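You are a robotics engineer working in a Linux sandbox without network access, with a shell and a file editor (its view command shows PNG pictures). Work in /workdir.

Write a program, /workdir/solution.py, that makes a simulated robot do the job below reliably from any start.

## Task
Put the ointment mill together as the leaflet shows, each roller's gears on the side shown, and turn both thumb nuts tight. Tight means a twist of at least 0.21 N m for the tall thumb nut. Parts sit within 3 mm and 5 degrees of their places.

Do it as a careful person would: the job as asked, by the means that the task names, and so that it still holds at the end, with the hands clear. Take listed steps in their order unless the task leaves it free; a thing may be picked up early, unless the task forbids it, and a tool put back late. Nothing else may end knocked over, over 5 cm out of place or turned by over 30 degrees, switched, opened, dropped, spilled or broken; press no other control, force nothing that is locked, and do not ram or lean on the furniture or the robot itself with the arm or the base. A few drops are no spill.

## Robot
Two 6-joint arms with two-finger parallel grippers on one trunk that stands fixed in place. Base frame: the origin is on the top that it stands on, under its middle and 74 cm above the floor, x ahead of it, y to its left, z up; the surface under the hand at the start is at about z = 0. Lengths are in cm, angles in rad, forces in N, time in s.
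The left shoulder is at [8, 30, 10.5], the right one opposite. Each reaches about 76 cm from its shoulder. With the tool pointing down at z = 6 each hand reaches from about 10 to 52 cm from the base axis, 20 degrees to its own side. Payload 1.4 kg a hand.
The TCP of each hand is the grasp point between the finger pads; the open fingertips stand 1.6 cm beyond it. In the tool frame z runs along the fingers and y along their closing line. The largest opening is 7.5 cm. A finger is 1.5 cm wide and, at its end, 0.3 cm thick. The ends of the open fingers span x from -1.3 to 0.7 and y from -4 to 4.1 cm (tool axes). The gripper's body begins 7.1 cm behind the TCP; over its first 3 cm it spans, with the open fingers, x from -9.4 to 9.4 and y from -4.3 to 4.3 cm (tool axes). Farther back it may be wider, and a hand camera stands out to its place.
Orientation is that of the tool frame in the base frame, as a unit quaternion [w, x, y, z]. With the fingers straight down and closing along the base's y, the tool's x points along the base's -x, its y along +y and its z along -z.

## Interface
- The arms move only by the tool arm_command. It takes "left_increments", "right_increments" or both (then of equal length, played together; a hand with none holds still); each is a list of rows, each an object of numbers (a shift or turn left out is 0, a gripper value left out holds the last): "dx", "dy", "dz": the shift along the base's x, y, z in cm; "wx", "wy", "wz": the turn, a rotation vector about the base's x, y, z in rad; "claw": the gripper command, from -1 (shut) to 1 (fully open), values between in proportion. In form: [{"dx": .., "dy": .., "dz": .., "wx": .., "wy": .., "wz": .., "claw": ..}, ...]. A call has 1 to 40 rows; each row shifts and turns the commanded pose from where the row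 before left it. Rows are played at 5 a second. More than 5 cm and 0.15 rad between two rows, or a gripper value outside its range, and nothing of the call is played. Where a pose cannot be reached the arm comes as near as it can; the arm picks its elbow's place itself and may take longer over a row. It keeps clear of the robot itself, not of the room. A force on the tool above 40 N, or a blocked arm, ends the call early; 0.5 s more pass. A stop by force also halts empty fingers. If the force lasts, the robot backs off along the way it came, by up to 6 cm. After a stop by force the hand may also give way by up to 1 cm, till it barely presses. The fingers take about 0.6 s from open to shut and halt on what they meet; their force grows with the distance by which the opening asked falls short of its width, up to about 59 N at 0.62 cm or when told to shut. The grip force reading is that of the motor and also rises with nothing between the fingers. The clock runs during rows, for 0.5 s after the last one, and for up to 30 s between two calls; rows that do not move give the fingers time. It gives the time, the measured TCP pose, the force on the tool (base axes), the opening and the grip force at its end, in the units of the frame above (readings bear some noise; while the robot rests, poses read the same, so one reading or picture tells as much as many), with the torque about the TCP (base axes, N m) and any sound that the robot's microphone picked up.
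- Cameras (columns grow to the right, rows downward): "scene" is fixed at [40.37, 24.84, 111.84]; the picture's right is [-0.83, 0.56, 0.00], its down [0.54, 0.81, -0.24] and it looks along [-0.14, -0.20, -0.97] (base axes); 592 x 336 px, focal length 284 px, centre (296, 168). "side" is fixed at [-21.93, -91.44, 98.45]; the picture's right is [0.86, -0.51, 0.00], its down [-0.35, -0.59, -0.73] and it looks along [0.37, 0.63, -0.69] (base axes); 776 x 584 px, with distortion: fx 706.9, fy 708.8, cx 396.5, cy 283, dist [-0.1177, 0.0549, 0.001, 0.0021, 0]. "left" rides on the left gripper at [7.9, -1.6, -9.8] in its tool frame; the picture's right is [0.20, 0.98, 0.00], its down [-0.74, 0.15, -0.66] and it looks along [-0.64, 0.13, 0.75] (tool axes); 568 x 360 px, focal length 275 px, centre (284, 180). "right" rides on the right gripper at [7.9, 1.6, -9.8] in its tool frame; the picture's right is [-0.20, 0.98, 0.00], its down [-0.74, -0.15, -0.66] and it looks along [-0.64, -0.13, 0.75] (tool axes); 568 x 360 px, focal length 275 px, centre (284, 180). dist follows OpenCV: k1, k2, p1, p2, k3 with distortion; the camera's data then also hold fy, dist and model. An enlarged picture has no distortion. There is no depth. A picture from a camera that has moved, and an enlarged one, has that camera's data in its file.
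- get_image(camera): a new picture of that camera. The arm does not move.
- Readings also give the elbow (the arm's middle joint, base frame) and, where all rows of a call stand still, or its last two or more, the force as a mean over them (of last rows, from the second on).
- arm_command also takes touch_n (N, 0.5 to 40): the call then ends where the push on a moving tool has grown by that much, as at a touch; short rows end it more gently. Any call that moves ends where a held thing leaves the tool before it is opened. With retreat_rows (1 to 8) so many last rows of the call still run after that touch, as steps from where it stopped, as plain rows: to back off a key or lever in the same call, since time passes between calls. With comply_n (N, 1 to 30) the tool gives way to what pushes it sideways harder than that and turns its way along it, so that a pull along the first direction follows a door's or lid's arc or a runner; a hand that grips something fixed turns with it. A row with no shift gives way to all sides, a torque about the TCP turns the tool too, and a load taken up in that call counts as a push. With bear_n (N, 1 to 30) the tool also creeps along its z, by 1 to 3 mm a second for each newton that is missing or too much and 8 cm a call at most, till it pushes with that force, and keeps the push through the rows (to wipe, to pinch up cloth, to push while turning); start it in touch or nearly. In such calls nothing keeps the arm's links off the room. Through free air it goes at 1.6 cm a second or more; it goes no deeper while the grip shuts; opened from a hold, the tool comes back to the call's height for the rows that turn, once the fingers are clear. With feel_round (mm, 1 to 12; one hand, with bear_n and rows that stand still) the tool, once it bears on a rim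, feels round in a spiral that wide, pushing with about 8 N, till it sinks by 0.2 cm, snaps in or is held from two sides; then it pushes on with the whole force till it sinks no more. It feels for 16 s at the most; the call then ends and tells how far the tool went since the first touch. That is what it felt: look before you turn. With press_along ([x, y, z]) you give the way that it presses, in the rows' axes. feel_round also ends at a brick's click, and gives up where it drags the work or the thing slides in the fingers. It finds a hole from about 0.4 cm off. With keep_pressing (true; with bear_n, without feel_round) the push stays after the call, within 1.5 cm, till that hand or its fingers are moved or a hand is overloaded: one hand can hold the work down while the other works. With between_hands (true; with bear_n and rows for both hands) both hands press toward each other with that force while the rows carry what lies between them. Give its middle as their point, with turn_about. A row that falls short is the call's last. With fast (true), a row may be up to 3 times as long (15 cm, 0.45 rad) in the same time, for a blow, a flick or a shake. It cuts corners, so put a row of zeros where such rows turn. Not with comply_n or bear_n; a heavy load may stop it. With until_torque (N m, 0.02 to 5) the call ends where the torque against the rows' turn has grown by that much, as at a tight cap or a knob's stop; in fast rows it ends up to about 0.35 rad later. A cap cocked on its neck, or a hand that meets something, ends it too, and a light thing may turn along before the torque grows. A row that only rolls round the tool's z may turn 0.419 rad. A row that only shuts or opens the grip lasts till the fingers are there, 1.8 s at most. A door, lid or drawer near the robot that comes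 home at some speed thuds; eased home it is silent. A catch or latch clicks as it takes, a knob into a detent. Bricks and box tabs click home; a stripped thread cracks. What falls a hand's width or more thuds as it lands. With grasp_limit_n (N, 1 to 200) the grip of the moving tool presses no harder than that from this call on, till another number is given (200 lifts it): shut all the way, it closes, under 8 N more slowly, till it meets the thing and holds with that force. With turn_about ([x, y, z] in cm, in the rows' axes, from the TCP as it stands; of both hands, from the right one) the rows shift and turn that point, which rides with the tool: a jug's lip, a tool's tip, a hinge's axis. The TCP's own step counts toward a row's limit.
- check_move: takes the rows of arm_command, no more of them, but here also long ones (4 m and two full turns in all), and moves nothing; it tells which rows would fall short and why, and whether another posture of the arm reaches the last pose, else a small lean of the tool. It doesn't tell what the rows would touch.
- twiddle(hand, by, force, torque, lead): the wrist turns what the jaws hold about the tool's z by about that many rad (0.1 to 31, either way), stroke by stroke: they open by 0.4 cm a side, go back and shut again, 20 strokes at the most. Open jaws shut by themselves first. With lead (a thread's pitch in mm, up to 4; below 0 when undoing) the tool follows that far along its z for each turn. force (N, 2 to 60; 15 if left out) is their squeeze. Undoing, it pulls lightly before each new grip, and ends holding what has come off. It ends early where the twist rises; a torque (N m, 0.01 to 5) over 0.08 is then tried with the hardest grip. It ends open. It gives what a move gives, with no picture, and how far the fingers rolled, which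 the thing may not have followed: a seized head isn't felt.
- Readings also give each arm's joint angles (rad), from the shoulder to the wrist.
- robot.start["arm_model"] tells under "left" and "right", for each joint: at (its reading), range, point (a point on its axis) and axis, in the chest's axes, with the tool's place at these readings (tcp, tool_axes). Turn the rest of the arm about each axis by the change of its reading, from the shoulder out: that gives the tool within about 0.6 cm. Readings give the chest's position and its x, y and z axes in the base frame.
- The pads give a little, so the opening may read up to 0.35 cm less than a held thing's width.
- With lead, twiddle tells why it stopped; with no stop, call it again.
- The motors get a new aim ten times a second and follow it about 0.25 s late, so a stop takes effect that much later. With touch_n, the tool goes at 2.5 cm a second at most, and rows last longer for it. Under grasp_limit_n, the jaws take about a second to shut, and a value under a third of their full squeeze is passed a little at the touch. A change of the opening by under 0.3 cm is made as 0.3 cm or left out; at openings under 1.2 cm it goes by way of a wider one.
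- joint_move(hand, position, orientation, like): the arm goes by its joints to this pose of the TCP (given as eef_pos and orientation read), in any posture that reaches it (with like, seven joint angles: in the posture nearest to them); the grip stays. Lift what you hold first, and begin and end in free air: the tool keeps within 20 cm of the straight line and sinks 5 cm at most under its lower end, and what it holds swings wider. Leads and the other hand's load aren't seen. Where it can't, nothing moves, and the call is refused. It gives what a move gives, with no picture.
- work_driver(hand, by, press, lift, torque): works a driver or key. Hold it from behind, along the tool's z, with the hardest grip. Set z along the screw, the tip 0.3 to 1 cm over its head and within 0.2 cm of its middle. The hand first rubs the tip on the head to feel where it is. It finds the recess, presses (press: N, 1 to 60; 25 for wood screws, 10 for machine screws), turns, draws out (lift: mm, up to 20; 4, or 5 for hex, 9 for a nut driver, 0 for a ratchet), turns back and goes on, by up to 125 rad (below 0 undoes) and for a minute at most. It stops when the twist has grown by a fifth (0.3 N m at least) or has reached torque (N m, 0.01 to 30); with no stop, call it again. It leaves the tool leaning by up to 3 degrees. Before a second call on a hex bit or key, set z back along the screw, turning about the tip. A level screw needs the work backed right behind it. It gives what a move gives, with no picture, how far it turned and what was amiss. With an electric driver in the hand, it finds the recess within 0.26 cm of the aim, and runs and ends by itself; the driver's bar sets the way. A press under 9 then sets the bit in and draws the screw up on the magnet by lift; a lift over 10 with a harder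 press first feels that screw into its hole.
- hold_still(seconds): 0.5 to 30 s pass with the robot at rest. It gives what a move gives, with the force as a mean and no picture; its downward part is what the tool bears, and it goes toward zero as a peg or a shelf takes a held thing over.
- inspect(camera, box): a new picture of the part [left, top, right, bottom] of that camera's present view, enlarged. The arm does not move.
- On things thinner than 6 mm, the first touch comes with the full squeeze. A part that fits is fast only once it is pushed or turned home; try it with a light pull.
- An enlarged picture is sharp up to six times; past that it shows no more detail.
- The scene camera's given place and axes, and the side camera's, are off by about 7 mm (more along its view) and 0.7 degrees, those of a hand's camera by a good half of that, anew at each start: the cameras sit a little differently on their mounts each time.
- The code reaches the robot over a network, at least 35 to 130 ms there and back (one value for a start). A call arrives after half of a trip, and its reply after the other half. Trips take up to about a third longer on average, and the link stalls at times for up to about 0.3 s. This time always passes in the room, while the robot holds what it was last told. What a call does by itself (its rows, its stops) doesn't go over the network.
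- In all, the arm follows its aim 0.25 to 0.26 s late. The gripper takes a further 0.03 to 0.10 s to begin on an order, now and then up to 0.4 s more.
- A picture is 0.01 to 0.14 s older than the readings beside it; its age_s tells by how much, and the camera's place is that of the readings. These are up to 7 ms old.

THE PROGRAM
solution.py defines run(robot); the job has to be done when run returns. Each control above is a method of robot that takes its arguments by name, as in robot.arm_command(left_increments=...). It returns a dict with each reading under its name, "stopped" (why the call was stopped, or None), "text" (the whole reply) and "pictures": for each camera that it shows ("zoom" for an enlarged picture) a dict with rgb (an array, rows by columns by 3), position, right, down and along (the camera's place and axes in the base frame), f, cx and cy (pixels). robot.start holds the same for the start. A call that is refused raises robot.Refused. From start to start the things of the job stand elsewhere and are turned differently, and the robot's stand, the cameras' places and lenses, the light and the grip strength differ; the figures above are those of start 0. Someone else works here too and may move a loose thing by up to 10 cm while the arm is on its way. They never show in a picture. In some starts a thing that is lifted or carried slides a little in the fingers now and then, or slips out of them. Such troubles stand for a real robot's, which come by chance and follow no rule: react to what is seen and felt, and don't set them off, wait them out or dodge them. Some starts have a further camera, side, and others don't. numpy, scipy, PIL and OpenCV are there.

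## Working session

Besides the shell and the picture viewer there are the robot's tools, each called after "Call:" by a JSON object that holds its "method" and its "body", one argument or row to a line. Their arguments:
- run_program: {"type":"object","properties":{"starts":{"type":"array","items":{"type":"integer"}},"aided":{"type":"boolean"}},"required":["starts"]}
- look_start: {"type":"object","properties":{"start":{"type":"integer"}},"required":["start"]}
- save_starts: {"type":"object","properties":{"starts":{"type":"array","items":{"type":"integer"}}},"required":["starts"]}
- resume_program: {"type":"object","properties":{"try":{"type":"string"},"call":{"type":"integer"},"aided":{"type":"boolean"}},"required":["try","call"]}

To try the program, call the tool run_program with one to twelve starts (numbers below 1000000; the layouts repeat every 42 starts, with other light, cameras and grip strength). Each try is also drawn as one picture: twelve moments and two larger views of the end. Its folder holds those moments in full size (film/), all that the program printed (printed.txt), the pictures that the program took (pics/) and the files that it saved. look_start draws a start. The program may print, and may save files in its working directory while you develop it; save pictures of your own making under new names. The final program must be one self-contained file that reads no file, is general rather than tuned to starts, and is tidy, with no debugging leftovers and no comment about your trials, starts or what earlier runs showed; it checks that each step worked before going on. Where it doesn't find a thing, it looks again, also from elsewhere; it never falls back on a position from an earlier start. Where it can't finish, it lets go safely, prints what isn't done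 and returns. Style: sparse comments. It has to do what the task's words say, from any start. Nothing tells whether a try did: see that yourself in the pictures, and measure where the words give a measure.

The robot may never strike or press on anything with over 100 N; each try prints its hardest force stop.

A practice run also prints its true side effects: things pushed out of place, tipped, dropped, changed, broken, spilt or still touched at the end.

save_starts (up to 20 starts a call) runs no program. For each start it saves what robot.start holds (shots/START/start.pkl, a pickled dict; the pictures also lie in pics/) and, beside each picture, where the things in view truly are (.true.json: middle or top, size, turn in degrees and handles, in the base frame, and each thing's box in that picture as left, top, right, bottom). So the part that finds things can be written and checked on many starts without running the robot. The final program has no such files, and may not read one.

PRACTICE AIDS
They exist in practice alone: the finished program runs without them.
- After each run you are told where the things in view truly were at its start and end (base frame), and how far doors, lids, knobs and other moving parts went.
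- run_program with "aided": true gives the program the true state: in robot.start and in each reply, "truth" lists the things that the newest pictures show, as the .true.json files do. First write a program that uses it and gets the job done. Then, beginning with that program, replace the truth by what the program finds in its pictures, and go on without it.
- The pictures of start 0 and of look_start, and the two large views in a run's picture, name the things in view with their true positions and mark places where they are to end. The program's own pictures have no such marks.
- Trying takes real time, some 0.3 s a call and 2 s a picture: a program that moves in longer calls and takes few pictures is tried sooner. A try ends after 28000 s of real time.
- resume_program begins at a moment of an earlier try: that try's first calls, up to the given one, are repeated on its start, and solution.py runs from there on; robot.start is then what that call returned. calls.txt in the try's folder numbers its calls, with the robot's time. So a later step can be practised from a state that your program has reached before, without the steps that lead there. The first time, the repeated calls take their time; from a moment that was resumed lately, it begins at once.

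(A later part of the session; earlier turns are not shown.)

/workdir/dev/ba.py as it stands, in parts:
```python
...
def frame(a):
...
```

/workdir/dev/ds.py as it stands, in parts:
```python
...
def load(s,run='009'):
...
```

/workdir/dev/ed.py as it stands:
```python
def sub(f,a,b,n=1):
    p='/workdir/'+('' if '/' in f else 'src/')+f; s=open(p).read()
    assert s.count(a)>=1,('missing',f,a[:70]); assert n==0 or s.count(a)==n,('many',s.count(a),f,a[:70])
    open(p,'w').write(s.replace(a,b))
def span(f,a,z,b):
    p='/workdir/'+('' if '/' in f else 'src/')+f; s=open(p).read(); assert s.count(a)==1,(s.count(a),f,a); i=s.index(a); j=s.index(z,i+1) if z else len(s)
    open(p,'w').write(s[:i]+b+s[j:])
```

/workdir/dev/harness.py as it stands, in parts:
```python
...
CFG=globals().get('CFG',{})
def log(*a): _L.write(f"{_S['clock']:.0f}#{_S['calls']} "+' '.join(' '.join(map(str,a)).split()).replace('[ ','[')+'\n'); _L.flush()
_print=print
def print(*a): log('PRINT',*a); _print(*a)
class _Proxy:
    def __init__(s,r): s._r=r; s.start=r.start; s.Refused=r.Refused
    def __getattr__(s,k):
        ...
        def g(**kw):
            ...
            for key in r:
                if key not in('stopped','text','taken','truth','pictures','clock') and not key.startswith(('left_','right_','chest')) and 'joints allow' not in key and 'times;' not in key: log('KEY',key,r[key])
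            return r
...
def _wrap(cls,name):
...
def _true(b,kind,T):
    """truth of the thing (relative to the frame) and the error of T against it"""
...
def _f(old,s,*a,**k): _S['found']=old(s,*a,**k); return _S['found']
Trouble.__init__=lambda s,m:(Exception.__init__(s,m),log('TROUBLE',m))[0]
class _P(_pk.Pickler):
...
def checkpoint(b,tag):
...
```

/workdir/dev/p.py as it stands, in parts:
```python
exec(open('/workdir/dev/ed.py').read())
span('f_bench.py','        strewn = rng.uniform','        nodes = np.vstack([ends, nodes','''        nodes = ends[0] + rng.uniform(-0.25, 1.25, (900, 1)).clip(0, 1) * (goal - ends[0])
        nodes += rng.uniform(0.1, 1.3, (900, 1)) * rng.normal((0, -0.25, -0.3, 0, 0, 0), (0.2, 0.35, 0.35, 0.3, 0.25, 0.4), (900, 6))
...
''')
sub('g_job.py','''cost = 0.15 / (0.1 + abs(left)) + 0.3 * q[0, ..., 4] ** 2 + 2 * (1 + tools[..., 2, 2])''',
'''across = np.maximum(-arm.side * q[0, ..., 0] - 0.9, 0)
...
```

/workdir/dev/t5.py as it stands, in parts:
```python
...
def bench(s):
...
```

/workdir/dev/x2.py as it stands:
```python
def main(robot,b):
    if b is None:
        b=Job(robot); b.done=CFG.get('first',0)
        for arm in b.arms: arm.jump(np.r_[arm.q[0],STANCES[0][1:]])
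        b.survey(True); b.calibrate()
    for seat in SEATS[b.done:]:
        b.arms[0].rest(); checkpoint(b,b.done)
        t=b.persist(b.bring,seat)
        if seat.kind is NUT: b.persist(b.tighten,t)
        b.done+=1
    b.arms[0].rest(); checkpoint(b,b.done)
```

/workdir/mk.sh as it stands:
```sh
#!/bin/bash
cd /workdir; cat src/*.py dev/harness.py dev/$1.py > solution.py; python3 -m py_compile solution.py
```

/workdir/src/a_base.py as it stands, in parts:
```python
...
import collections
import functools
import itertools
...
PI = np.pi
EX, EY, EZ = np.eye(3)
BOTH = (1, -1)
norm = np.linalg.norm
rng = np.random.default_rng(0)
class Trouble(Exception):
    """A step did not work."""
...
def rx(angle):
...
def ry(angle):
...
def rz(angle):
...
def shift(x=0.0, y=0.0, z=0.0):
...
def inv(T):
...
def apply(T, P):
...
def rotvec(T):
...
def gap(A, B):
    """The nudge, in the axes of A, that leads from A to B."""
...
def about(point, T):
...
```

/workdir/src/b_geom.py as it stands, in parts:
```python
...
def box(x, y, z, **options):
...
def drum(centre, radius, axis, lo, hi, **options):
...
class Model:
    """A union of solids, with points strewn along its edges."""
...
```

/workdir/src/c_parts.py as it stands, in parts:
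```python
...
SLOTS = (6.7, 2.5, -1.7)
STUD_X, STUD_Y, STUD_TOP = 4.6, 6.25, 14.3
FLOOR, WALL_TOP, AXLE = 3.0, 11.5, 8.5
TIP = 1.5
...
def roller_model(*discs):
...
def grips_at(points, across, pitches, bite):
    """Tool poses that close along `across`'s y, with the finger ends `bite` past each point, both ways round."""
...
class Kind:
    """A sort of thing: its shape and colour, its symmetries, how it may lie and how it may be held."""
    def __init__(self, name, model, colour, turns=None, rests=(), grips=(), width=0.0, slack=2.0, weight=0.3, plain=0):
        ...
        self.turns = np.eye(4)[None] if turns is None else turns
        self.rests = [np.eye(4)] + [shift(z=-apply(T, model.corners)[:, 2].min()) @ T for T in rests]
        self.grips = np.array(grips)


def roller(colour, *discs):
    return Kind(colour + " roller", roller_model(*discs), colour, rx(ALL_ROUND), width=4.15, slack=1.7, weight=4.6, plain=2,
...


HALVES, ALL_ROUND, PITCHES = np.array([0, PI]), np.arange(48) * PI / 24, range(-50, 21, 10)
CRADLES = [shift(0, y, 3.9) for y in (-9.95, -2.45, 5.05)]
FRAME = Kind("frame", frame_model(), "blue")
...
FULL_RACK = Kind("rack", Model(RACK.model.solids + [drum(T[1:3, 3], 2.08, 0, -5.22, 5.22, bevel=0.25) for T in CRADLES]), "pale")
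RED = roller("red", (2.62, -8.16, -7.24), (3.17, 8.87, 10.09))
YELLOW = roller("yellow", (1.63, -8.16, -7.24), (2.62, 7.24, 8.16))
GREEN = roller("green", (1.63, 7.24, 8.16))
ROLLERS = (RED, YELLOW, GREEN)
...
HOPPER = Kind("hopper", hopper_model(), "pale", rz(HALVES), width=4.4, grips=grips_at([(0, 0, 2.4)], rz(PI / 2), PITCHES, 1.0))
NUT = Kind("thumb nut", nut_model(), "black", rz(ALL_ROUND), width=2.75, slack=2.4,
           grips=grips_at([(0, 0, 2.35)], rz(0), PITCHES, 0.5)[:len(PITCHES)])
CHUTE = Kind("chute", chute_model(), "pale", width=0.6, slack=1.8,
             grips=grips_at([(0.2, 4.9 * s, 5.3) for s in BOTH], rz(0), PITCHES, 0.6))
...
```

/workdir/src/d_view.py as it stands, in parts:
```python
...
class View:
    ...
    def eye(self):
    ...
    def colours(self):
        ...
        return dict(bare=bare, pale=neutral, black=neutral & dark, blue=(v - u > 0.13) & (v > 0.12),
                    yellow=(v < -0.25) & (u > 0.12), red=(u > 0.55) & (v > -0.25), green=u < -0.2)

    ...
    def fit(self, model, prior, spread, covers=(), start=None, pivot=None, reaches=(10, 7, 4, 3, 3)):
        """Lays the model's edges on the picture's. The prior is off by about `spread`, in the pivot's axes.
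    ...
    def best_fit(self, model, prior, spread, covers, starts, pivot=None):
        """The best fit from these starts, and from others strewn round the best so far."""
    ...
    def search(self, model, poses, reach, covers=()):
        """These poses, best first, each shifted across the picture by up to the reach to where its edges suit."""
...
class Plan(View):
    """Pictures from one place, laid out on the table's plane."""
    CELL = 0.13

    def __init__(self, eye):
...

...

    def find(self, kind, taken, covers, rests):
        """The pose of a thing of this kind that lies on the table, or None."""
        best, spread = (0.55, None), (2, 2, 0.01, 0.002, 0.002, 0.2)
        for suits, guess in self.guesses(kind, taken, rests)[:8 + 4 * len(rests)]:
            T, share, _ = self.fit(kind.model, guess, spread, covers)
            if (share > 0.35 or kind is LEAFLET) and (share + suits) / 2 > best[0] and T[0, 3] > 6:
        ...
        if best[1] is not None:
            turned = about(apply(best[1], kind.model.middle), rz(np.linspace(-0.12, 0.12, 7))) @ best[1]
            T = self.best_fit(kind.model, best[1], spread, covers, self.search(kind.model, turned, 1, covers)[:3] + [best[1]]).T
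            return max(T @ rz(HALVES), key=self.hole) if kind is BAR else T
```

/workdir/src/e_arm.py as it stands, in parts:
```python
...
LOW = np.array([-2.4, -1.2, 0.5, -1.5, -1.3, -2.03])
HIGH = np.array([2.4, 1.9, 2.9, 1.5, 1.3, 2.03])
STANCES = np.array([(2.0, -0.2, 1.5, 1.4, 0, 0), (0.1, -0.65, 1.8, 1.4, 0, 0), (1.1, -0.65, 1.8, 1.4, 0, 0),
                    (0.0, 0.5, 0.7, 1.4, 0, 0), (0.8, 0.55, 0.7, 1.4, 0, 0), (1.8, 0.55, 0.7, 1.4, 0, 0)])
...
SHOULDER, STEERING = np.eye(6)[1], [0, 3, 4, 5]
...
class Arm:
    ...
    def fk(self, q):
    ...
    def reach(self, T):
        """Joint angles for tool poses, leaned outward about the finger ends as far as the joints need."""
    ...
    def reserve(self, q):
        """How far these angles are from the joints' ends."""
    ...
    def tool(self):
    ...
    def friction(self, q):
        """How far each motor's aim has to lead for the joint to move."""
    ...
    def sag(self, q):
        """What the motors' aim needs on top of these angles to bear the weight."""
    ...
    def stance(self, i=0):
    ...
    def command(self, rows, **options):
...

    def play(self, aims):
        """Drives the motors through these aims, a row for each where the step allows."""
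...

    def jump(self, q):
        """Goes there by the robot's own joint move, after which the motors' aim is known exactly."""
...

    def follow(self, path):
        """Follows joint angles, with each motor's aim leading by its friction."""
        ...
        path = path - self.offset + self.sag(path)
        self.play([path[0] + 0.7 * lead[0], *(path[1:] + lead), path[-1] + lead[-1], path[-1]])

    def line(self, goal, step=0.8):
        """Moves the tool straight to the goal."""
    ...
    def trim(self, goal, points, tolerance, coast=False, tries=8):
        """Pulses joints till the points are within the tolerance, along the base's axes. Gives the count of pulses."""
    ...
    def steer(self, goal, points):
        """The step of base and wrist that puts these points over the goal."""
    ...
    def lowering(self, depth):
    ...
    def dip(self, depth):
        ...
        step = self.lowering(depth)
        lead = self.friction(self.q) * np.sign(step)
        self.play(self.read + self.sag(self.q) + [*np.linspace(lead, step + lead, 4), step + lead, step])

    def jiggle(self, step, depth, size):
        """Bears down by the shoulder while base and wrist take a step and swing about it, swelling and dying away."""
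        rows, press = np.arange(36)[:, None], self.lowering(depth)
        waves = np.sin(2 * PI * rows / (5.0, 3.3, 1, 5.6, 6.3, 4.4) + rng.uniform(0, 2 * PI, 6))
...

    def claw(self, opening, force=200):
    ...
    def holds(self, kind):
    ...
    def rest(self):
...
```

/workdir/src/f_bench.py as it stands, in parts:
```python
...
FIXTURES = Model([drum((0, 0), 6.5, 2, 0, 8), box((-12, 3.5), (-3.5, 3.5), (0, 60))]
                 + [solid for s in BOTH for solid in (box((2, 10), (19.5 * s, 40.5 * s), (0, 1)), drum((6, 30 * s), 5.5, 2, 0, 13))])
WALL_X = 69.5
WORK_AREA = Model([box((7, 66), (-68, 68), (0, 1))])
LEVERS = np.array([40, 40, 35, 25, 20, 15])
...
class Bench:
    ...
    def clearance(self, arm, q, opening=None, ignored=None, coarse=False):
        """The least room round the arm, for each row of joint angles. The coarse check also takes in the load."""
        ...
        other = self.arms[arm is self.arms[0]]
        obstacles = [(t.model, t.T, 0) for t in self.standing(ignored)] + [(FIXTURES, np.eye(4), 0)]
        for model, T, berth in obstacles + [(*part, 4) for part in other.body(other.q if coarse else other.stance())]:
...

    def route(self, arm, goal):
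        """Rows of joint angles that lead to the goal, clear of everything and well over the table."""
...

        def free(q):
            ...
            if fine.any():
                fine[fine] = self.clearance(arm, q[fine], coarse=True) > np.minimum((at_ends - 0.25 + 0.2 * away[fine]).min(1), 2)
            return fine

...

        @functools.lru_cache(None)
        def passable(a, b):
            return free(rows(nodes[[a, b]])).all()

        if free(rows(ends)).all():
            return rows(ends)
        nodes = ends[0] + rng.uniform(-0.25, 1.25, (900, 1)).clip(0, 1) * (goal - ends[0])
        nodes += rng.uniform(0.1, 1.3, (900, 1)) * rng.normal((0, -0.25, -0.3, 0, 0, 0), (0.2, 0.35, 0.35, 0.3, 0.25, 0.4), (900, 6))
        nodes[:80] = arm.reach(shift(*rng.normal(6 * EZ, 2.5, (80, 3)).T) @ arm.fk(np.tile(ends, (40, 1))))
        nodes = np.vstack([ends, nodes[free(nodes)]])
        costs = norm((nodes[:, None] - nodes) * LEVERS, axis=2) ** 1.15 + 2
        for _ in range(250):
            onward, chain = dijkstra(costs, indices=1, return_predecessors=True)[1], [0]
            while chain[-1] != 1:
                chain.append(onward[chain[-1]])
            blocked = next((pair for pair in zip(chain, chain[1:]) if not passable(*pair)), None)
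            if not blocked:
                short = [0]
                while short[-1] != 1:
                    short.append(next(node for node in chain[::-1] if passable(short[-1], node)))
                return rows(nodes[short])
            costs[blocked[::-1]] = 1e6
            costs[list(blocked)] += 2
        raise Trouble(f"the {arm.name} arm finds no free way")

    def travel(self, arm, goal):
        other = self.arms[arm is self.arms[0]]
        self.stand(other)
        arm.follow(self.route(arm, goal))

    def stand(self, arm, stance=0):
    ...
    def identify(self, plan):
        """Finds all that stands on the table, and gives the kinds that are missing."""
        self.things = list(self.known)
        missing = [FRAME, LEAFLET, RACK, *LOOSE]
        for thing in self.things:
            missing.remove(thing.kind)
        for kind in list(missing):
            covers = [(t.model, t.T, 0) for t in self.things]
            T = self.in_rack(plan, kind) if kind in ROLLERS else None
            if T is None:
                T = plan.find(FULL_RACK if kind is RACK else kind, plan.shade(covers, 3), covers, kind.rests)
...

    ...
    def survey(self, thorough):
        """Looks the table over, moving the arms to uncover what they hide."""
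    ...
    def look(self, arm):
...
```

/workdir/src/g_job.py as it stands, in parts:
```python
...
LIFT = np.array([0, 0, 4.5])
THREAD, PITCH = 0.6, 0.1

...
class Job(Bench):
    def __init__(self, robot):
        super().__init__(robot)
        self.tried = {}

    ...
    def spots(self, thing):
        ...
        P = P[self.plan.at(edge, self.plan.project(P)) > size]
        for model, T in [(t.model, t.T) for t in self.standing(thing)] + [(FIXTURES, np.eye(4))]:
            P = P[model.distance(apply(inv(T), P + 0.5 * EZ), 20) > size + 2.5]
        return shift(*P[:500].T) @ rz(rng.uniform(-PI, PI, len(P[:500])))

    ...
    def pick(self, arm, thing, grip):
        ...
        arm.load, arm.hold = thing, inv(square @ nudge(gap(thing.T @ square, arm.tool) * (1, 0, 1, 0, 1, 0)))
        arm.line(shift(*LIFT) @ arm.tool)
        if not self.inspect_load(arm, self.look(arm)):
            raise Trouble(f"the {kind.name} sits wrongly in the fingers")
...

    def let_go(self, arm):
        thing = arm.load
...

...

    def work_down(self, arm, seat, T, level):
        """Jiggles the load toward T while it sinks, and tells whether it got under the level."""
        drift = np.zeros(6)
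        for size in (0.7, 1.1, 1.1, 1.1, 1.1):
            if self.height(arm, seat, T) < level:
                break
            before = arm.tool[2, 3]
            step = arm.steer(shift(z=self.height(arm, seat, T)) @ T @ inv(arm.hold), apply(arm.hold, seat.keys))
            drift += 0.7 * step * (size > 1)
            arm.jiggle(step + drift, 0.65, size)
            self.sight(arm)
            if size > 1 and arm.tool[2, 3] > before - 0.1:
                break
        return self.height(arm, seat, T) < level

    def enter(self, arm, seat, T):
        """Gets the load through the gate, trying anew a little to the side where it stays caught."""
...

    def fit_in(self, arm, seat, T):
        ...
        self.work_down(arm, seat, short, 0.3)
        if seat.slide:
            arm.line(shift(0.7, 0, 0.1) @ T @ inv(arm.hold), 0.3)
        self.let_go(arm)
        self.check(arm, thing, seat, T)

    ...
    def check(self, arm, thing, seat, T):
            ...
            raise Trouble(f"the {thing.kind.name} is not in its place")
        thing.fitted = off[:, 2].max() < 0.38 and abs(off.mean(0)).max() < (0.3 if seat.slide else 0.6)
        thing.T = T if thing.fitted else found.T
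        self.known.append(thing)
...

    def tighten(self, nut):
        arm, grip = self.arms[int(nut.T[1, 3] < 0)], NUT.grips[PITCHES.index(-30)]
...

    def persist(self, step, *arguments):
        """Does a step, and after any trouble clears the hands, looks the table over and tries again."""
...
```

```bash
cd /workdir && cat > dev/e1.py <<'EOF'
from ed import *
# --- kinds: rests
sub('c_parts.py','''        self.rests = [np.eye(4)] + [shift(z=-apply(T, model.corners)[:, 2].min()) @ T for T in rests]
''','''        self.rests = [np.eye(4)] * (not plain) + [shift(z=-apply(T, model.corners)[:, 2].min()) @ T for T in rests]
''')
span('c_parts.py','def roller(colour','HALVES, ALL','''def roller(colour, slope, *discs):
    return Kind(colour + " roller", roller_model(*discs), colour, rx(ALL_ROUND), [ry(-slope)], width=4.15, slack=1.7, weight=4.6,
                plain=2, grips=grips_at([(0, 0, 0)], rz(0), range(-50, 11, 5), 0.6))


''')
sub('c_parts.py','roller("red", (','roller("red", 0.032, (');sub('c_parts.py','roller("yellow", (','roller("yellow", 0.043, (');sub('c_parts.py','roller("green", (','roller("green", 0.0, (')
sub('c_parts.py','"black", rz(ALL_ROUND), width','"black", rz(ALL_ROUND), [ry(PI / 2)], width')
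sub('d_view.py','red=(u > 0.55)','red=(u > 0.43)')
# --- arm
span('e_arm.py','    def play(self, aims)','    def jump','''    def play(self, aims, **options):
        """Drives the motors through these aims, a row for each where the step allows."""
        rows = []
        for aim in np.clip(aims, LOW - 0.025, HIGH + 0.025):
            for n in itertools.count(2):
                T = inv(self.correction) @ self.fk(np.linspace(self.aim, aim, n))
                moves, turns = np.diff(T[:, :3, 3], axis=0), rotvec(T[1:] @ inv(T[:-1]))
                if norm(moves, axis=1).max() < 4.9 and norm(turns, axis=1).max() < 0.147:
                    break
            rows += [dict(zip(("dx", "dy", "dz", "wx", "wy", "wz"), row)) for row in np.c_[moves, turns].tolist()]
            self.aim = aim
        for first in range(0, len(rows), 40):
            stopped = self.command(rows[first:first + 40], **options)
            if stopped:
                self.aim = self.read
                with contextlib.suppress(self.robot.Refused):
                    self.jump(self.q)
                raise Trouble(f"the {self.name} arm stopped: {stopped}")

''')
sub('a_base.py','import functools','import contextlib\nimport functools')
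sub('e_arm.py','def follow(self, path):','def follow(self, path, **options):')
sub('e_arm.py','path[-1] + lead[-1], path[-1]])','path[-1] + lead[-1], path[-1]], **options)')
sub('e_arm.py','''        lead = self.friction(self.q) * np.sign(step)
''','''        lead = (self.friction(self.q) + 0.7 * self.stiction[1 if depth > 0 else -1].clip(0)) * np.sign(step)
''')
sub('e_arm.py','def jiggle(self, step, depth, size):','def jiggle(self, step, press, size):')
sub('e_arm.py','np.arange(36)[:, None], self.lowering(depth)','np.arange(36)[:, None], press * SHOULDER')
# --- bench
sub('f_bench.py','''drum((6, 30 * s), 5.5, 2, 0, 13))])
''','''drum((6, 30 * s), 5, 2, 0, 13))])
KEEP_OUT = Model(FIXTURES.solids + [box((1.7, 10.3), (18.7 * s, 41.3 * s), (0, 6.3)) for s in BOTH])
''')
sub('f_bench.py','[(FIXTURES, np.eye(4), 0)]','[(KEEP_OUT, np.eye(4), 0)]')
sub('f_bench.py','def route(self, arm, goal):','def route(self, arm, goal, berth=2.0):')
sub('f_bench.py','0.2 * away[fine]).min(1), 2)','0.1 * berth * away[fine]).min(1), berth)')
sub('f_bench.py','''        raise Trouble(f"the {arm.name} arm finds no free way")
''','''        if berth < 0.8:
            raise Trouble(f"the {arm.name} arm finds no free way")
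        return self.route(arm, goal, 0.6 * berth)
''')
# --- job
span('g_job.py','    def work_down','    def enter','''    def work_down(self, arm, seat, T, level):
        """Jiggles the load toward T while it sinks, and tells whether it got under the level."""
        drift = np.zeros(6)
        for size, press in ((0.7, 0.022), (1.1, 0.024), (1.1, 0.03), (1.1, 0.035), (1.1, 0.035)):
            if self.height(arm, seat, T) < level:
                break
            before = arm.tool[2, 3]
            step = arm.steer(shift(z=self.height(arm, seat, T)) @ T @ inv(arm.hold), apply(arm.hold, seat.keys))
            drift += 0.7 * step * (size > 1)
            arm.jiggle(step + drift, press, size)
            self.sight(arm)
            if size > 1 and arm.tool[2, 3] > before - 0.1:
                break
        return self.height(arm, seat, T) < level

''')
sub('g_job.py','''        if seat.slide:
            arm.line(shift(0.7, 0, 0.1) @ T @ inv(arm.hold), 0.3)
''','''        for beyond in (0.7, 1.3) if seat.slide else ():
            arm.line(shift(beyond, 0, 0.1) @ T @ inv(arm.hold), 0.3)
            self.sight(arm)
            if (arm.tool @ arm.hold - T)[0, 3] > -0.2:
                break
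''')
sub('g_job.py','< (0.3 if seat.slide else 0.6)','< 0.7')
sub('g_job.py','rz(rng.uniform(-PI, PI, len(P[:500])))','rz(rng.uniform(-PI, PI, len(P[:500]))) @ thing.kind.rests[0]')
sub('g_job.py','[(FIXTURES, np.eye(4))]:','[(KEEP_OUT, np.eye(4))]:')
span('g_job.py','    def tighten','    def persist','''    def regrip(self, arm, nut, grip, turns):
        """Goes back over the nut to where a stroke begins, and takes hold of it."""
        back = turns[abs(gap(turns @ grip, arm.tool)[:, 3:]).sum(1).argmin()::-1]
        arm.follow(arm.reach(np.array([*shift(z=1) @ back, shift(z=0.2) @ turns[0]]) @ grip))
        found = self.look(arm).best_fit(NUT.model, nut.T, [0.25] * 3 + [0.01] * 3, self.covers(arm, nut), [nut.T])
        if found.share > 0.45:
            off = (found.T - nut.T)[:3, 3]
            arm.correction = shift(*-0.4 * off[:2]) @ arm.correction
            turns[:, 2, 3] = nut.T[2, 3] = np.clip(nut.T[2, 3] + 0.6 * off[2], NUT_HOME + 0.1, NUT_START)
        arm.trim(turns[0] @ grip, [(0, 0, TIP)], (0.2, 0.2, 0.15))
        arm.claw(0, 30)
        if not arm.holds(NUT):
            raise Trouble("the fingers missed the thumb nut")

    def wrench(self, arm, nut):
        """Turns on in small steps with the hardest grip, and tells whether the nut withstood the full twist."""
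        arm.claw(0)
        path, twists = arm.reach(about(nut.T[:3, 3], rz(-np.arange(0.04, 0.6, 0.03))) @ arm.tool), []
        for q in path:
            arm.play([q - arm.offset + arm.sag(q)])
            twists.append(arm.moment[2])
            self.robot.get_image(camera=arm.name); log('WRENCH', np.round((arm.q - q) * 1e3), arm.moment, arm.force, arm.opening, _true(self, NUT, nut.T)[:30])
        arm.play([arm.read])
        return max(twists) > TIGHT

    def tighten(self, nut):
        grip = NUT.grips[PITCHES.index(-30)]
        turns, arm = max(((self.stroke(arm, nut, grip), arm) for arm in self.arms), key=lambda pair: len(pair[0]))
        self.travel(arm, arm.reach(withdrawn(turns[len(turns) // 2] @ grip)))
        arm.claw(NUT.width + NUT.slack)
        self.anchor(arm, self.look(arm))
        arm.line(shift(z=1) @ turns[len(turns) // 2] @ grip)
        stiff = tight = False
        for n in range(30):
            self.regrip(arm, nut, grip, turns)
            if stiff:
                stiff, tight = False, self.wrench(arm, nut)
            else:
                try:
                    arm.follow(arm.reach(about(nut.T[:3, 3], rz(-ALL_ROUND[1:len(turns)])) @ arm.tool), until_torque=0.12)
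                    stiff = arm.moment[2] > 0.2
                except Trouble:
                    stiff = True
                M, F = arm.moment, arm.force; self.robot.get_image(camera=arm.name); log('STROKE', n, stiff, M, F, _S['reply'][arm.name + '_gripper_force'], _true(self, NUT, nut.T)[:70])
            arm.claw(NUT.width + NUT.slack)
            if tight:
                return arm.line(withdrawn(arm.tool))
        raise Trouble("the thumb nut does not get tight")

    # ------------------------------------------------------------ the whole

    def free_hand(self, arm):
        """Sets down whatever the hand holds and draws it back."""
        if arm.load and arm.holds(arm.load.kind):
            self.lift(arm)
            spots, grip = self.spots(arm.load), inv(arm.hold)
            costs = self.strain(arm, spots @ grip, LIFT[2], 0.05) + 0.03 * norm(spots[:, :2, 3] - self.frame.T[:2, 3], axis=1)
            spots = spots[np.argsort(costs)[:40]]
            return self.put_down(arm, spots[np.argmax(self.clearance(arm, arm.reach(spots @ grip)) > 0.3)])
        arm.load = None
        if arm.tool[2, 3] < 22:
            arm.claw(arm.opening + 1.5)
            arm.line(withdrawn(arm.tool, 3))

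''')
sub('g_job.py','THREAD, PITCH = 0.6, 0.1','NUT_START, NUT_HOME, TIGHT = 13.7, 13.1, 0.4')
sub('g_job.py','''        arm.line(shift(*LIFT) @ arm.tool)
''','''        self.lift(arm)
''')
sub('g_job.py','''    def let_go(self, arm):''','''    def lift(self, arm):
        """Raises the load straight up, off the table or out of the frame."""
        corners = apply(inv(self.frame.T) @ arm.tool @ arm.hold, arm.load.model.corners)
        inside = abs(corners.mean(0)[:2] - (SLOTS[1], 0)).max() < 7
        rise = max(LIFT[2], inside * (WALL_TOP + 1.5 - corners[:, 2].min()))
        if corners[:, 2].min() < STUD_TOP + 1:
            arm.line(shift(z=rise) @ arm.tool)

    def let_go(self, arm):''')
sub('g_job.py','thing.T = T if thing.fitted else found.T','thing.T = np.array(T if thing.fitted else found.T)')
EOF
cd dev && python3 e1.py && cd .. && (python3 dev/t5.py 1 13 33 36 38 5 10 > /tmp/a.txt & python3 dev/t5.py 11 14 26 34 6 17 2 > /tmp/b.txt; wait; cat /tmp/a.txt /tmp/b.txt)
```

```text
1 [30. 15.] 49s pan:r30 red:l21 yel:l48 gre:l45 bar:l10 bar:r40 hop:l20 nut:l20 nut:l20 chu:r20l30
13 [25. 10.] 50s pan:r30 red:l18 yel:l54 gre:l45 bar:r20l30 bar:r20 hop:l20 nut:l20 nut:l20 chu:l0
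33 [25. 15.] 34s pan:l30 red:l21 yel:l48 gre:l45 bar:l10 bar:r30l20 hop:r30 nut:l40 nut:l20 chu:l30
36 [25. 10.] 32s pan:r20r30 red:l21 yel:l54 gre:l45 bar:l20 bar:r20 hop:r30 nut:l20 nut:l20 chu:r30
38 [30. 15.] 26s pan:l30 red:l21 yel:l48 gre:l45 bar:r0l20 bar:r50 hop:r40 nut:l20 nut:l20 chu:l10r10
5 [30.  5.] 31s pan:r20 red:l21 yel:l55 gre:l45 bar:r10l20 bar:r20 hop:r30 nut:l20 nut:l30 chu:r30
10 [30. 15.] 26s pan:r30 red:l21 yel:l48 gre:l45 bar:l50 bar:r10l20 hop:l10 nut:l20 nut:l20 chu:l10r10
11 [ 30. -15.] 44s pan:/r10 red:l33 yel:l55 gre:l46 bar:r20 bar:r30 hop:r10 nut:l40 nut:r20 chu:r30(20,X)
14 [30.  5.] 37s pan:r20 red:l21 yel:l55 gre:l45 bar:r40 bar://r20 hop:r30 nut:l20 nut:l20 chu:l40l10
26 [ 30. -15.] 31s pan:r10 red:l33 yel:l55 gre:l46 bar:r10r20 bar:r30 hop:r10 nut:l30 nut:r50 chu:r20(22,X)
34 [30. 15.] 42s pan:l10 red:l21 yel:l48 gre:l45 bar:l40 bar:r40 hop:r40 nut:l20 nut:l20 chu:r10
6 [30. -5.] 28s pan:r20 red:l25 yel:l55 gre:l45 bar:r40 bar:r20 hop:r20 nut:l20 nut:r30 chu:r10r10
17 [ 30. -15.] 27s pan:/r20 red:l33 yel:l55 gre:l46 bar:r20 bar:r10 hop:r10 nut:r20 nut:r20 chu:r20
2 [30. 15.] 33s pan:r30 red:l21 yel:l48 gre:l45 bar:l40 bar:r40 hop:l50 nut:l20 nut:l20 chu:r20l30
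```

```bash
cd /workdir && cat > dev/t16.py <<'EOF'
exec(open('/workdir/dev/t5.py').read().split("if __name__")[0])
for s in map(int,sys.argv[1:]):
    j=bench(s)
    for seat in SEATS[:9]:
        th=next(t for t in j.things if t.kind is seat.kind and not t.fitted); th.T=j.frame.T@seat.T; th.fitted=True
    seat=SEATS[9]; th=next(t for t in j.things if t.kind is CHUTE); T=j.frame.T@seat.T
    for a in j.arms:
        c,_,_=j.grips(a,th,T,seat.gate[0]+.8,.05); out=[]
        for i in np.flatnonzero(np.isfinite(c)):
            g=CHUTE.grips[i]; a.load,a.hold,a.opening=th,inv(g),.5; a.read=a.stance(3); q=a.reach(shift(*seat.approach)@T@g); t0=time.time()
            try: n=len(j.route(a,q))
            except Trouble: n='X'
            up=a.reach(shift(z=np.arange(0,16,3.))@shift(*seat.approach)@T@g)
            out.append(f'{i}:{c[i]:.1f} {n} {time.time()-t0:.0f}s'+(f' {j.clearance(a,up,coarse=True).round(1)} {a.reserve(up).round(2)}' if n=='X' or time.time()-t0>3 else ''))
        a.load=None; a.read=a.stance(); print(s,a.name,'; '.join(out))
EOF
python3 dev/t16.py 11 13
```

```text
11 left 0:2.4 27 2s; 1:2.0 25 2s; 2:1.9 23 2s; 3:2.4 23 2s; 14:1.7 25 2s; 15:1.7 26 5s [1.4 1.7 2.1 2.1 2.  2.3] [0.18 0.05 0.01 0.01 0.01 0.01]
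11 right 0:1.8 31 5s [1.4 1.7 2.3 2.3 2.3 2.3] [0.48 0.44 0.33 0.21 0.1  0.01]; 1:1.5 31 3s; 2:1.3 28 2s; 3:1.7 26 3s; 15:1.6 32 3s; 16:2.1 34 1s; 17:1.5 30 0s; 18:1.3 29 1s; 19:1.7 27 2s
13 left 0:1.9 35 1s; 1:1.6 32 0s; 2:1.4 31 1s; 3:1.8 28 1s; 14:1.3 33 2s; 15:1.2 34 1s; 19:1.8 26 5s [ 0.   0.   0.  -0.3 -0.3  0.1] [0.27 0.15 0.03 0.01 0.01 0.01]; 29:1.3 28 1s; 30:1.1 30 4s [1.4 1.7 2.1 2.  1.8 1.6] [0.22 0.1  0.01 0.01 0.   0.  ]
13 right 17:2.4 27 4s [ 1.   0.8  0.9  0.7  0.4 -0.1] [0.25 0.13 0.01 0.01 0.01 0.01]; 18:1.9 26 4s [ 1.4  1.4  1.2  0.6  0.1 -0.5] [0.23 0.1  0.01 0.01 0.01 0.01]; 19:2.3 25 6s [ 1.4  1.4  0.9  0.1 -0.5 -0.7] [0.18 0.05 0.01 0.01 0.01 0.01]; 29:1.7 27 2s; 30:1.7 27 5s [1.1 1.2 1.2 1.3 1.2 1.3] [0.17 0.05 0.01 0.01 0.01 0.01]
```

```bash
cd /workdir && cat > dev/t16.py <<'EOF'
exec(open('/workdir/dev/t5.py').read().split("if __name__")[0])
for s in map(int,sys.argv[1:]):
    j=bench(s)
    for seat in SEATS[:9]:
        th=next(t for t in j.things if t.kind is seat.kind and not t.fitted); th.T=j.frame.T@seat.T; th.fitted=True
    seat=SEATS[9]; th=next(t for t in j.things if t.kind is CHUTE); T0=th.T
    for rep in range(3):
        a,g,T,fin=j.next_move(th,seat); a.load,a.hold,a.opening=th,inv(g),.5; a.read=a.reach(shift(*LIFT)@th.T@g); q=a.reach(shift(*seat.approach)@T@g); t0=time.time()
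        try: n=len(j.route(a,q))
        except Trouble: n='X'
        print(s,th.T[:2,3],a.name,fin,n,f'{time.time()-t0:.0f}s',a.q,q)
        for e in (a.q,q):
            up=a.reach(shift(z=np.arange(0,19,3.))@a.fk(e)); print('   ',j.clearance(a,up,coarse=True).round(1))
        a.load=None; a.read=a.stance()
EOF
python3 dev/t16.py 11 26
```

```text
11 [ 42.49 -37.91] right True 25 8s [-0.39  0.18  1.74  0.76  0.25  0.45] [ 0.71 -0.58  2.24  1.07 -0.33 -0.64]
    [2.3 2.3 2.3 2.3 2.3 2.3 2.3]
    [1.4 1.7 2.3 2.3 2.3 2.3 2.3]
11 [ 42.49 -37.91] right True X 8s [-0.12  0.03  1.91  0.69  0.12  0.21] [ 1.04 -0.24  2.02  1.07 -0.45 -0.97]
    [2.3 2.3 2.3 2.3 2.3 2.3 2.3]
    [1.4 1.7 2.3 2.3 2.3 2.3 2.3]
11 [ 42.49 -37.91] right True 22 5s [-0.09  0.18  1.7   0.92  0.07  0.2 ] [ 0.93 -0.15  1.93  1.15 -0.28 -0.9 ]
    [2.3 2.3 2.3 2.3 2.3 2.3 2.3]
    [1.4 1.7 2.3 2.3 2.3 2.3 2.3]
26 [ 50.29 -22.58] right True 22 8s [ 0.28  0.64  1.05  1.13 -0.14 -0.4 ] [ 0.93 -0.15  1.93  1.15 -0.28 -0.9 ]
    [1.7 2.3 2.3 2.3 2.3 2.3 2.3]
    [1.4 1.7 2.3 2.3 2.3 2.3 2.3]
26 [ 50.29 -22.58] right True X 9s [ 0.28  0.64  1.05  1.13 -0.14 -0.4 ] [ 0.93 -0.15  1.93  1.15 -0.28 -0.9 ]
    [1.7 2.3 2.3 2.3 2.3 2.3 2.3]
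    [1.4 1.7 2.3 2.3 2.3 2.3 2.3]
26 [ 50.29 -22.58] right True 24 3s [ 0.28  0.64  1.05  1.13 -0.14 -0.4 ] [ 0.93 -0.15  1.93  1.15 -0.28 -0.9 ]
    [1.7 2.3 2.3 2.3 2.3 2.3 2.3]
    [1.4 1.7 2.3 2.3 2.3 2.3 2.3]
```

```bash
cd /workdir && cat > dev/e2.py <<'EOF'
from ed import *
span('f_bench.py','''        @functools.lru_cache(None)
        def passable''','        if berth < 0.8','''        @functools.lru_cache(None)
        def snags(a, b):
            q = rows(nodes[[a, b]])
            return q[~free(q)]

        if free(rows(ends)).all():
            return rows(ends)
        nodes = ends[0] + rng.uniform(-0.25, 1.25, (700, 1)).clip(0, 1) * (goal - ends[0])
        nodes += rng.uniform(0.1, 1.3, (700, 1)) * rng.normal((0, -0.25, -0.3, 0, 0, 0), (0.2, 0.35, 0.35, 0.3, 0.25, 0.4), (700, 6))
        above = rng.normal(0, 1.5, (100, 3)) + rng.uniform(2, 16, (100, 1)) * EZ
        nodes[:100] = arm.reach(shift(*above.T) @ arm.fk(np.tile(ends, (50, 1))))
        nodes = np.vstack([ends, nodes[free(nodes)]])
        lengths = norm((nodes[:, None] - nodes) * LEVERS, axis=2) + 1e-6
        costs = lengths ** 1.15 + 2
        for _ in range(120):
            onward, chain = dijkstra(costs, indices=1, return_predecessors=True)[1], [0]
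            while chain[-1] != 1:
                chain.append(onward[chain[-1]])
            blocked = next((pair for pair in zip(chain, chain[1:]) if len(snags(*pair))), None)
            if not blocked:
                short = [0]
                while short[-1] != 1:
                    short.append(next(node for node in chain[::-1] if not len(snags(short[-1], node))))
                return rows(nodes[short])
            squares = (((nodes - snags(*blocked)[len(snags(*blocked)) // 2]) * LEVERS) ** 2).sum(1)
            along = (squares - squares[:, None]) / (2 * lengths) + lengths / 2
            costs += 40 * np.exp((along ** 2 - squares - (along - along.clip(0, lengths)) ** 2) / 30)
            costs[blocked[::-1]] = 1e6
''')
EOF
cd dev && python3 e2.py && cd .. && python3 dev/t16.py 11 26 13 33| grep -v '^   ' | cut -c1-50
```

```text
11 [ 42.49 -37.91] right True 28 0s [-0.39  0.18  
11 [ 42.49 -37.91] right True 33 0s [-0.12  0.03  
11 [ 42.49 -37.91] right True 25 0s [-0.09  0.18  
26 [ 50.29 -22.58] right True 25 0s [ 0.28  0.64  
26 [ 50.29 -22.58] right True 27 0s [ 0.28  0.64  
26 [ 50.29 -22.58] right True 24 0s [ 0.28  0.64  
13 [42.21 23.68] left True 31 0s [-0.06  0.57  1.1
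13 [42.21 23.68] left True 30 1s [-0.06  0.57  1.1
13 [42.21 23.68] left True 33 0s [-0.06  0.57  1.1
33 [ 41.84 -13.31] left True 34 0s [-0.97  0.96  0
33 [ 41.84 -13.31] right True 23 1s [ 0.62  0.27  
33 [ 41.84 -13.31] left True 31 0s [-0.78  0.8   0
```

```bash
cd /workdir && cat > dev/e3.py <<'EOF'
from ed import *
sub('d_view.py','''        best, spread = (0.55, None), (2, 2, 0.01, 0.002, 0.002, 0.2)
''','''        best = (0.55, None)
''')
sub('d_view.py','self.fit(kind.model, guess, spread, covers)','self.fit(kind.model, guess, self.FLAT, covers)')
sub('d_view.py','    CELL = 0.13\n','    CELL, FLAT = 0.13, (2, 2, 0.01, 0.002, 0.002, 0.2)\n')
span('d_view.py','''            turned = about(apply(best[1]''','''            return max(T @ rz(HALVES)''','''            T = self.refit(kind.model, best[1], 1, covers)
''')
sub('d_view.py','''    def find(self, kind, taken''','''    def refit(self, model, T, reach, covers):
        turned = about(apply(T, model.middle), rz(np.linspace(-0.12, 0.12, 7) * reach ** 0.5)) @ T
        return self.best_fit(model, T, self.FLAT, covers, self.search(model, turned, reach, covers)[:3] + [T]).T

    def find(self, kind, taken''')
sub('f_bench.py','''        self.things = list(self.known)
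''','''        self.things = list(self.known)
        if self.frame in self.known:
            fitted = [thing for thing in self.known if thing.fitted]
            T = plan.refit(FRAME.model, self.frame.T, 5, [(t.model, t.T, 0) for t in fitted])
            if norm(apply(T - self.frame.T, FRAME.model.corners), axis=1).max() > 1.2:
                for thing in fitted + [self.frame]:
                    thing.T = T @ inv(self.frame.T) @ thing.T
''')
sub('f_bench.py','''        if found.share > 0.45:
            correction''','''        if found.share > 0.45 and found.count > 50:
            correction''')
sub('g_job.py','self.tried = {}','self.tried, self.placed = {}, {}')
span('g_job.py','    def persist',None,'''    def prepare(self):
        for arm in self.arms:
            arm.jump(np.r_[arm.q[0], STANCES[0, 1:]])
        self.survey(thorough=True)
        if not self.frame:
            raise Trouble("the frame is not to be seen")
        self.calibrate()

    def install(self, seat):
        if seat not in self.placed or not self.placed[seat].fitted:
            self.placed[seat] = self.bring(seat)
        if seat.kind is NUT:
            self.tighten(self.placed[seat])

    def persist(self, step, *arguments):
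        """Does a step, and after any trouble clears the hands, looks the table over and tries again."""
        for attempt in itertools.count():
            try:
                if attempt:
                    for arm in self.arms:
                        self.free_hand(arm)
                    self.survey(thorough=attempt > 1)
                return step(*arguments)
            except Exception:
                if attempt == 6:
                    raise


def run(robot):
    job, open_seats = Job(robot), list(SEATS)
    try:
        job.persist(job.prepare)
        while open_seats:
            job.persist(job.install, open_seats[0])
            del open_seats[0]
        print("The mill is put together and both thumb nuts are tight.")
    except Exception as trouble:
        print(f"Gave up: {trouble}. Not done: {', '.join(seat.kind.name for seat in open_seats)}.")
    for step, arm in itertools.product((job.free_hand, job.stand), job.arms):
        with contextlib.suppress(Trouble, robot.Refused):
            step(arm)
''')
sub('g_job.py','''        if not arm.holds(NUT):
            raise Trouble("the fingers missed the thumb nut")
''','''        if not arm.holds(NUT):
            nut.fitted = found.share > 0.45
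            self.known = [thing for thing in self.known if thing is not nut or nut.fitted]
            raise Trouble("the fingers missed the thumb nut")
''')
sub('dev/harness.py','Trouble.__init__=','''def _exc(old,s,*a,**k):
    try: return old(s,*a,**k)
    except Trouble: raise
    except Exception: log('EXC',[f'{f.name}:{f.lineno}' for f in _tb.extract_tb(__import__('sys').exc_info()[2]) if f.name not in('_f','<lambda>','_exc')],_tb.format_exc().splitlines()[-1]); raise
for _n in('install','prepare','free_hand','survey'): _wrap(Job,_n)(_exc)
@_wrap(Plan,'refit')
def _f(old,s,model,T,reach,*a):
    r=old(s,model,T,reach,*a)
    if reach>1: log('FRAMEFIT',gap(T,r))
    return r
Trouble.__init__=''')
sub('dev/harness.py',"and 'times;' not in key:","and 'times;' not in key and not key.startswith('stop'):")
open('/workdir/dev/x2.py','w').write('''def main(robot,b):
    if b is None:
        b=Job(robot); b.done=CFG.get('first',0); b.persist(b.prepare)
    for seat in SEATS[b.done:]:
        b.tried.clear(); b.placed.clear(); b.arms[0].rest(); checkpoint(b,b.done)
        b.persist(b.install,seat)
        b.done+=1
    for arm in b.arms: b.stand(arm)
    log('DONE')
''')
EOF
cd dev && python3 e3.py && cd .. && ./mk.sh x2 && grep -h "fit v.* frame" runs/021*/log.txt | awk '{print substr($6,2)}' | sort -n | awk '{a[NR]=$1} END{for(i=1;i<10;i++) printf a[int(NR*i/20)]" "}'
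```

```text
21 35 43 44 53 102 131 149 177 
```

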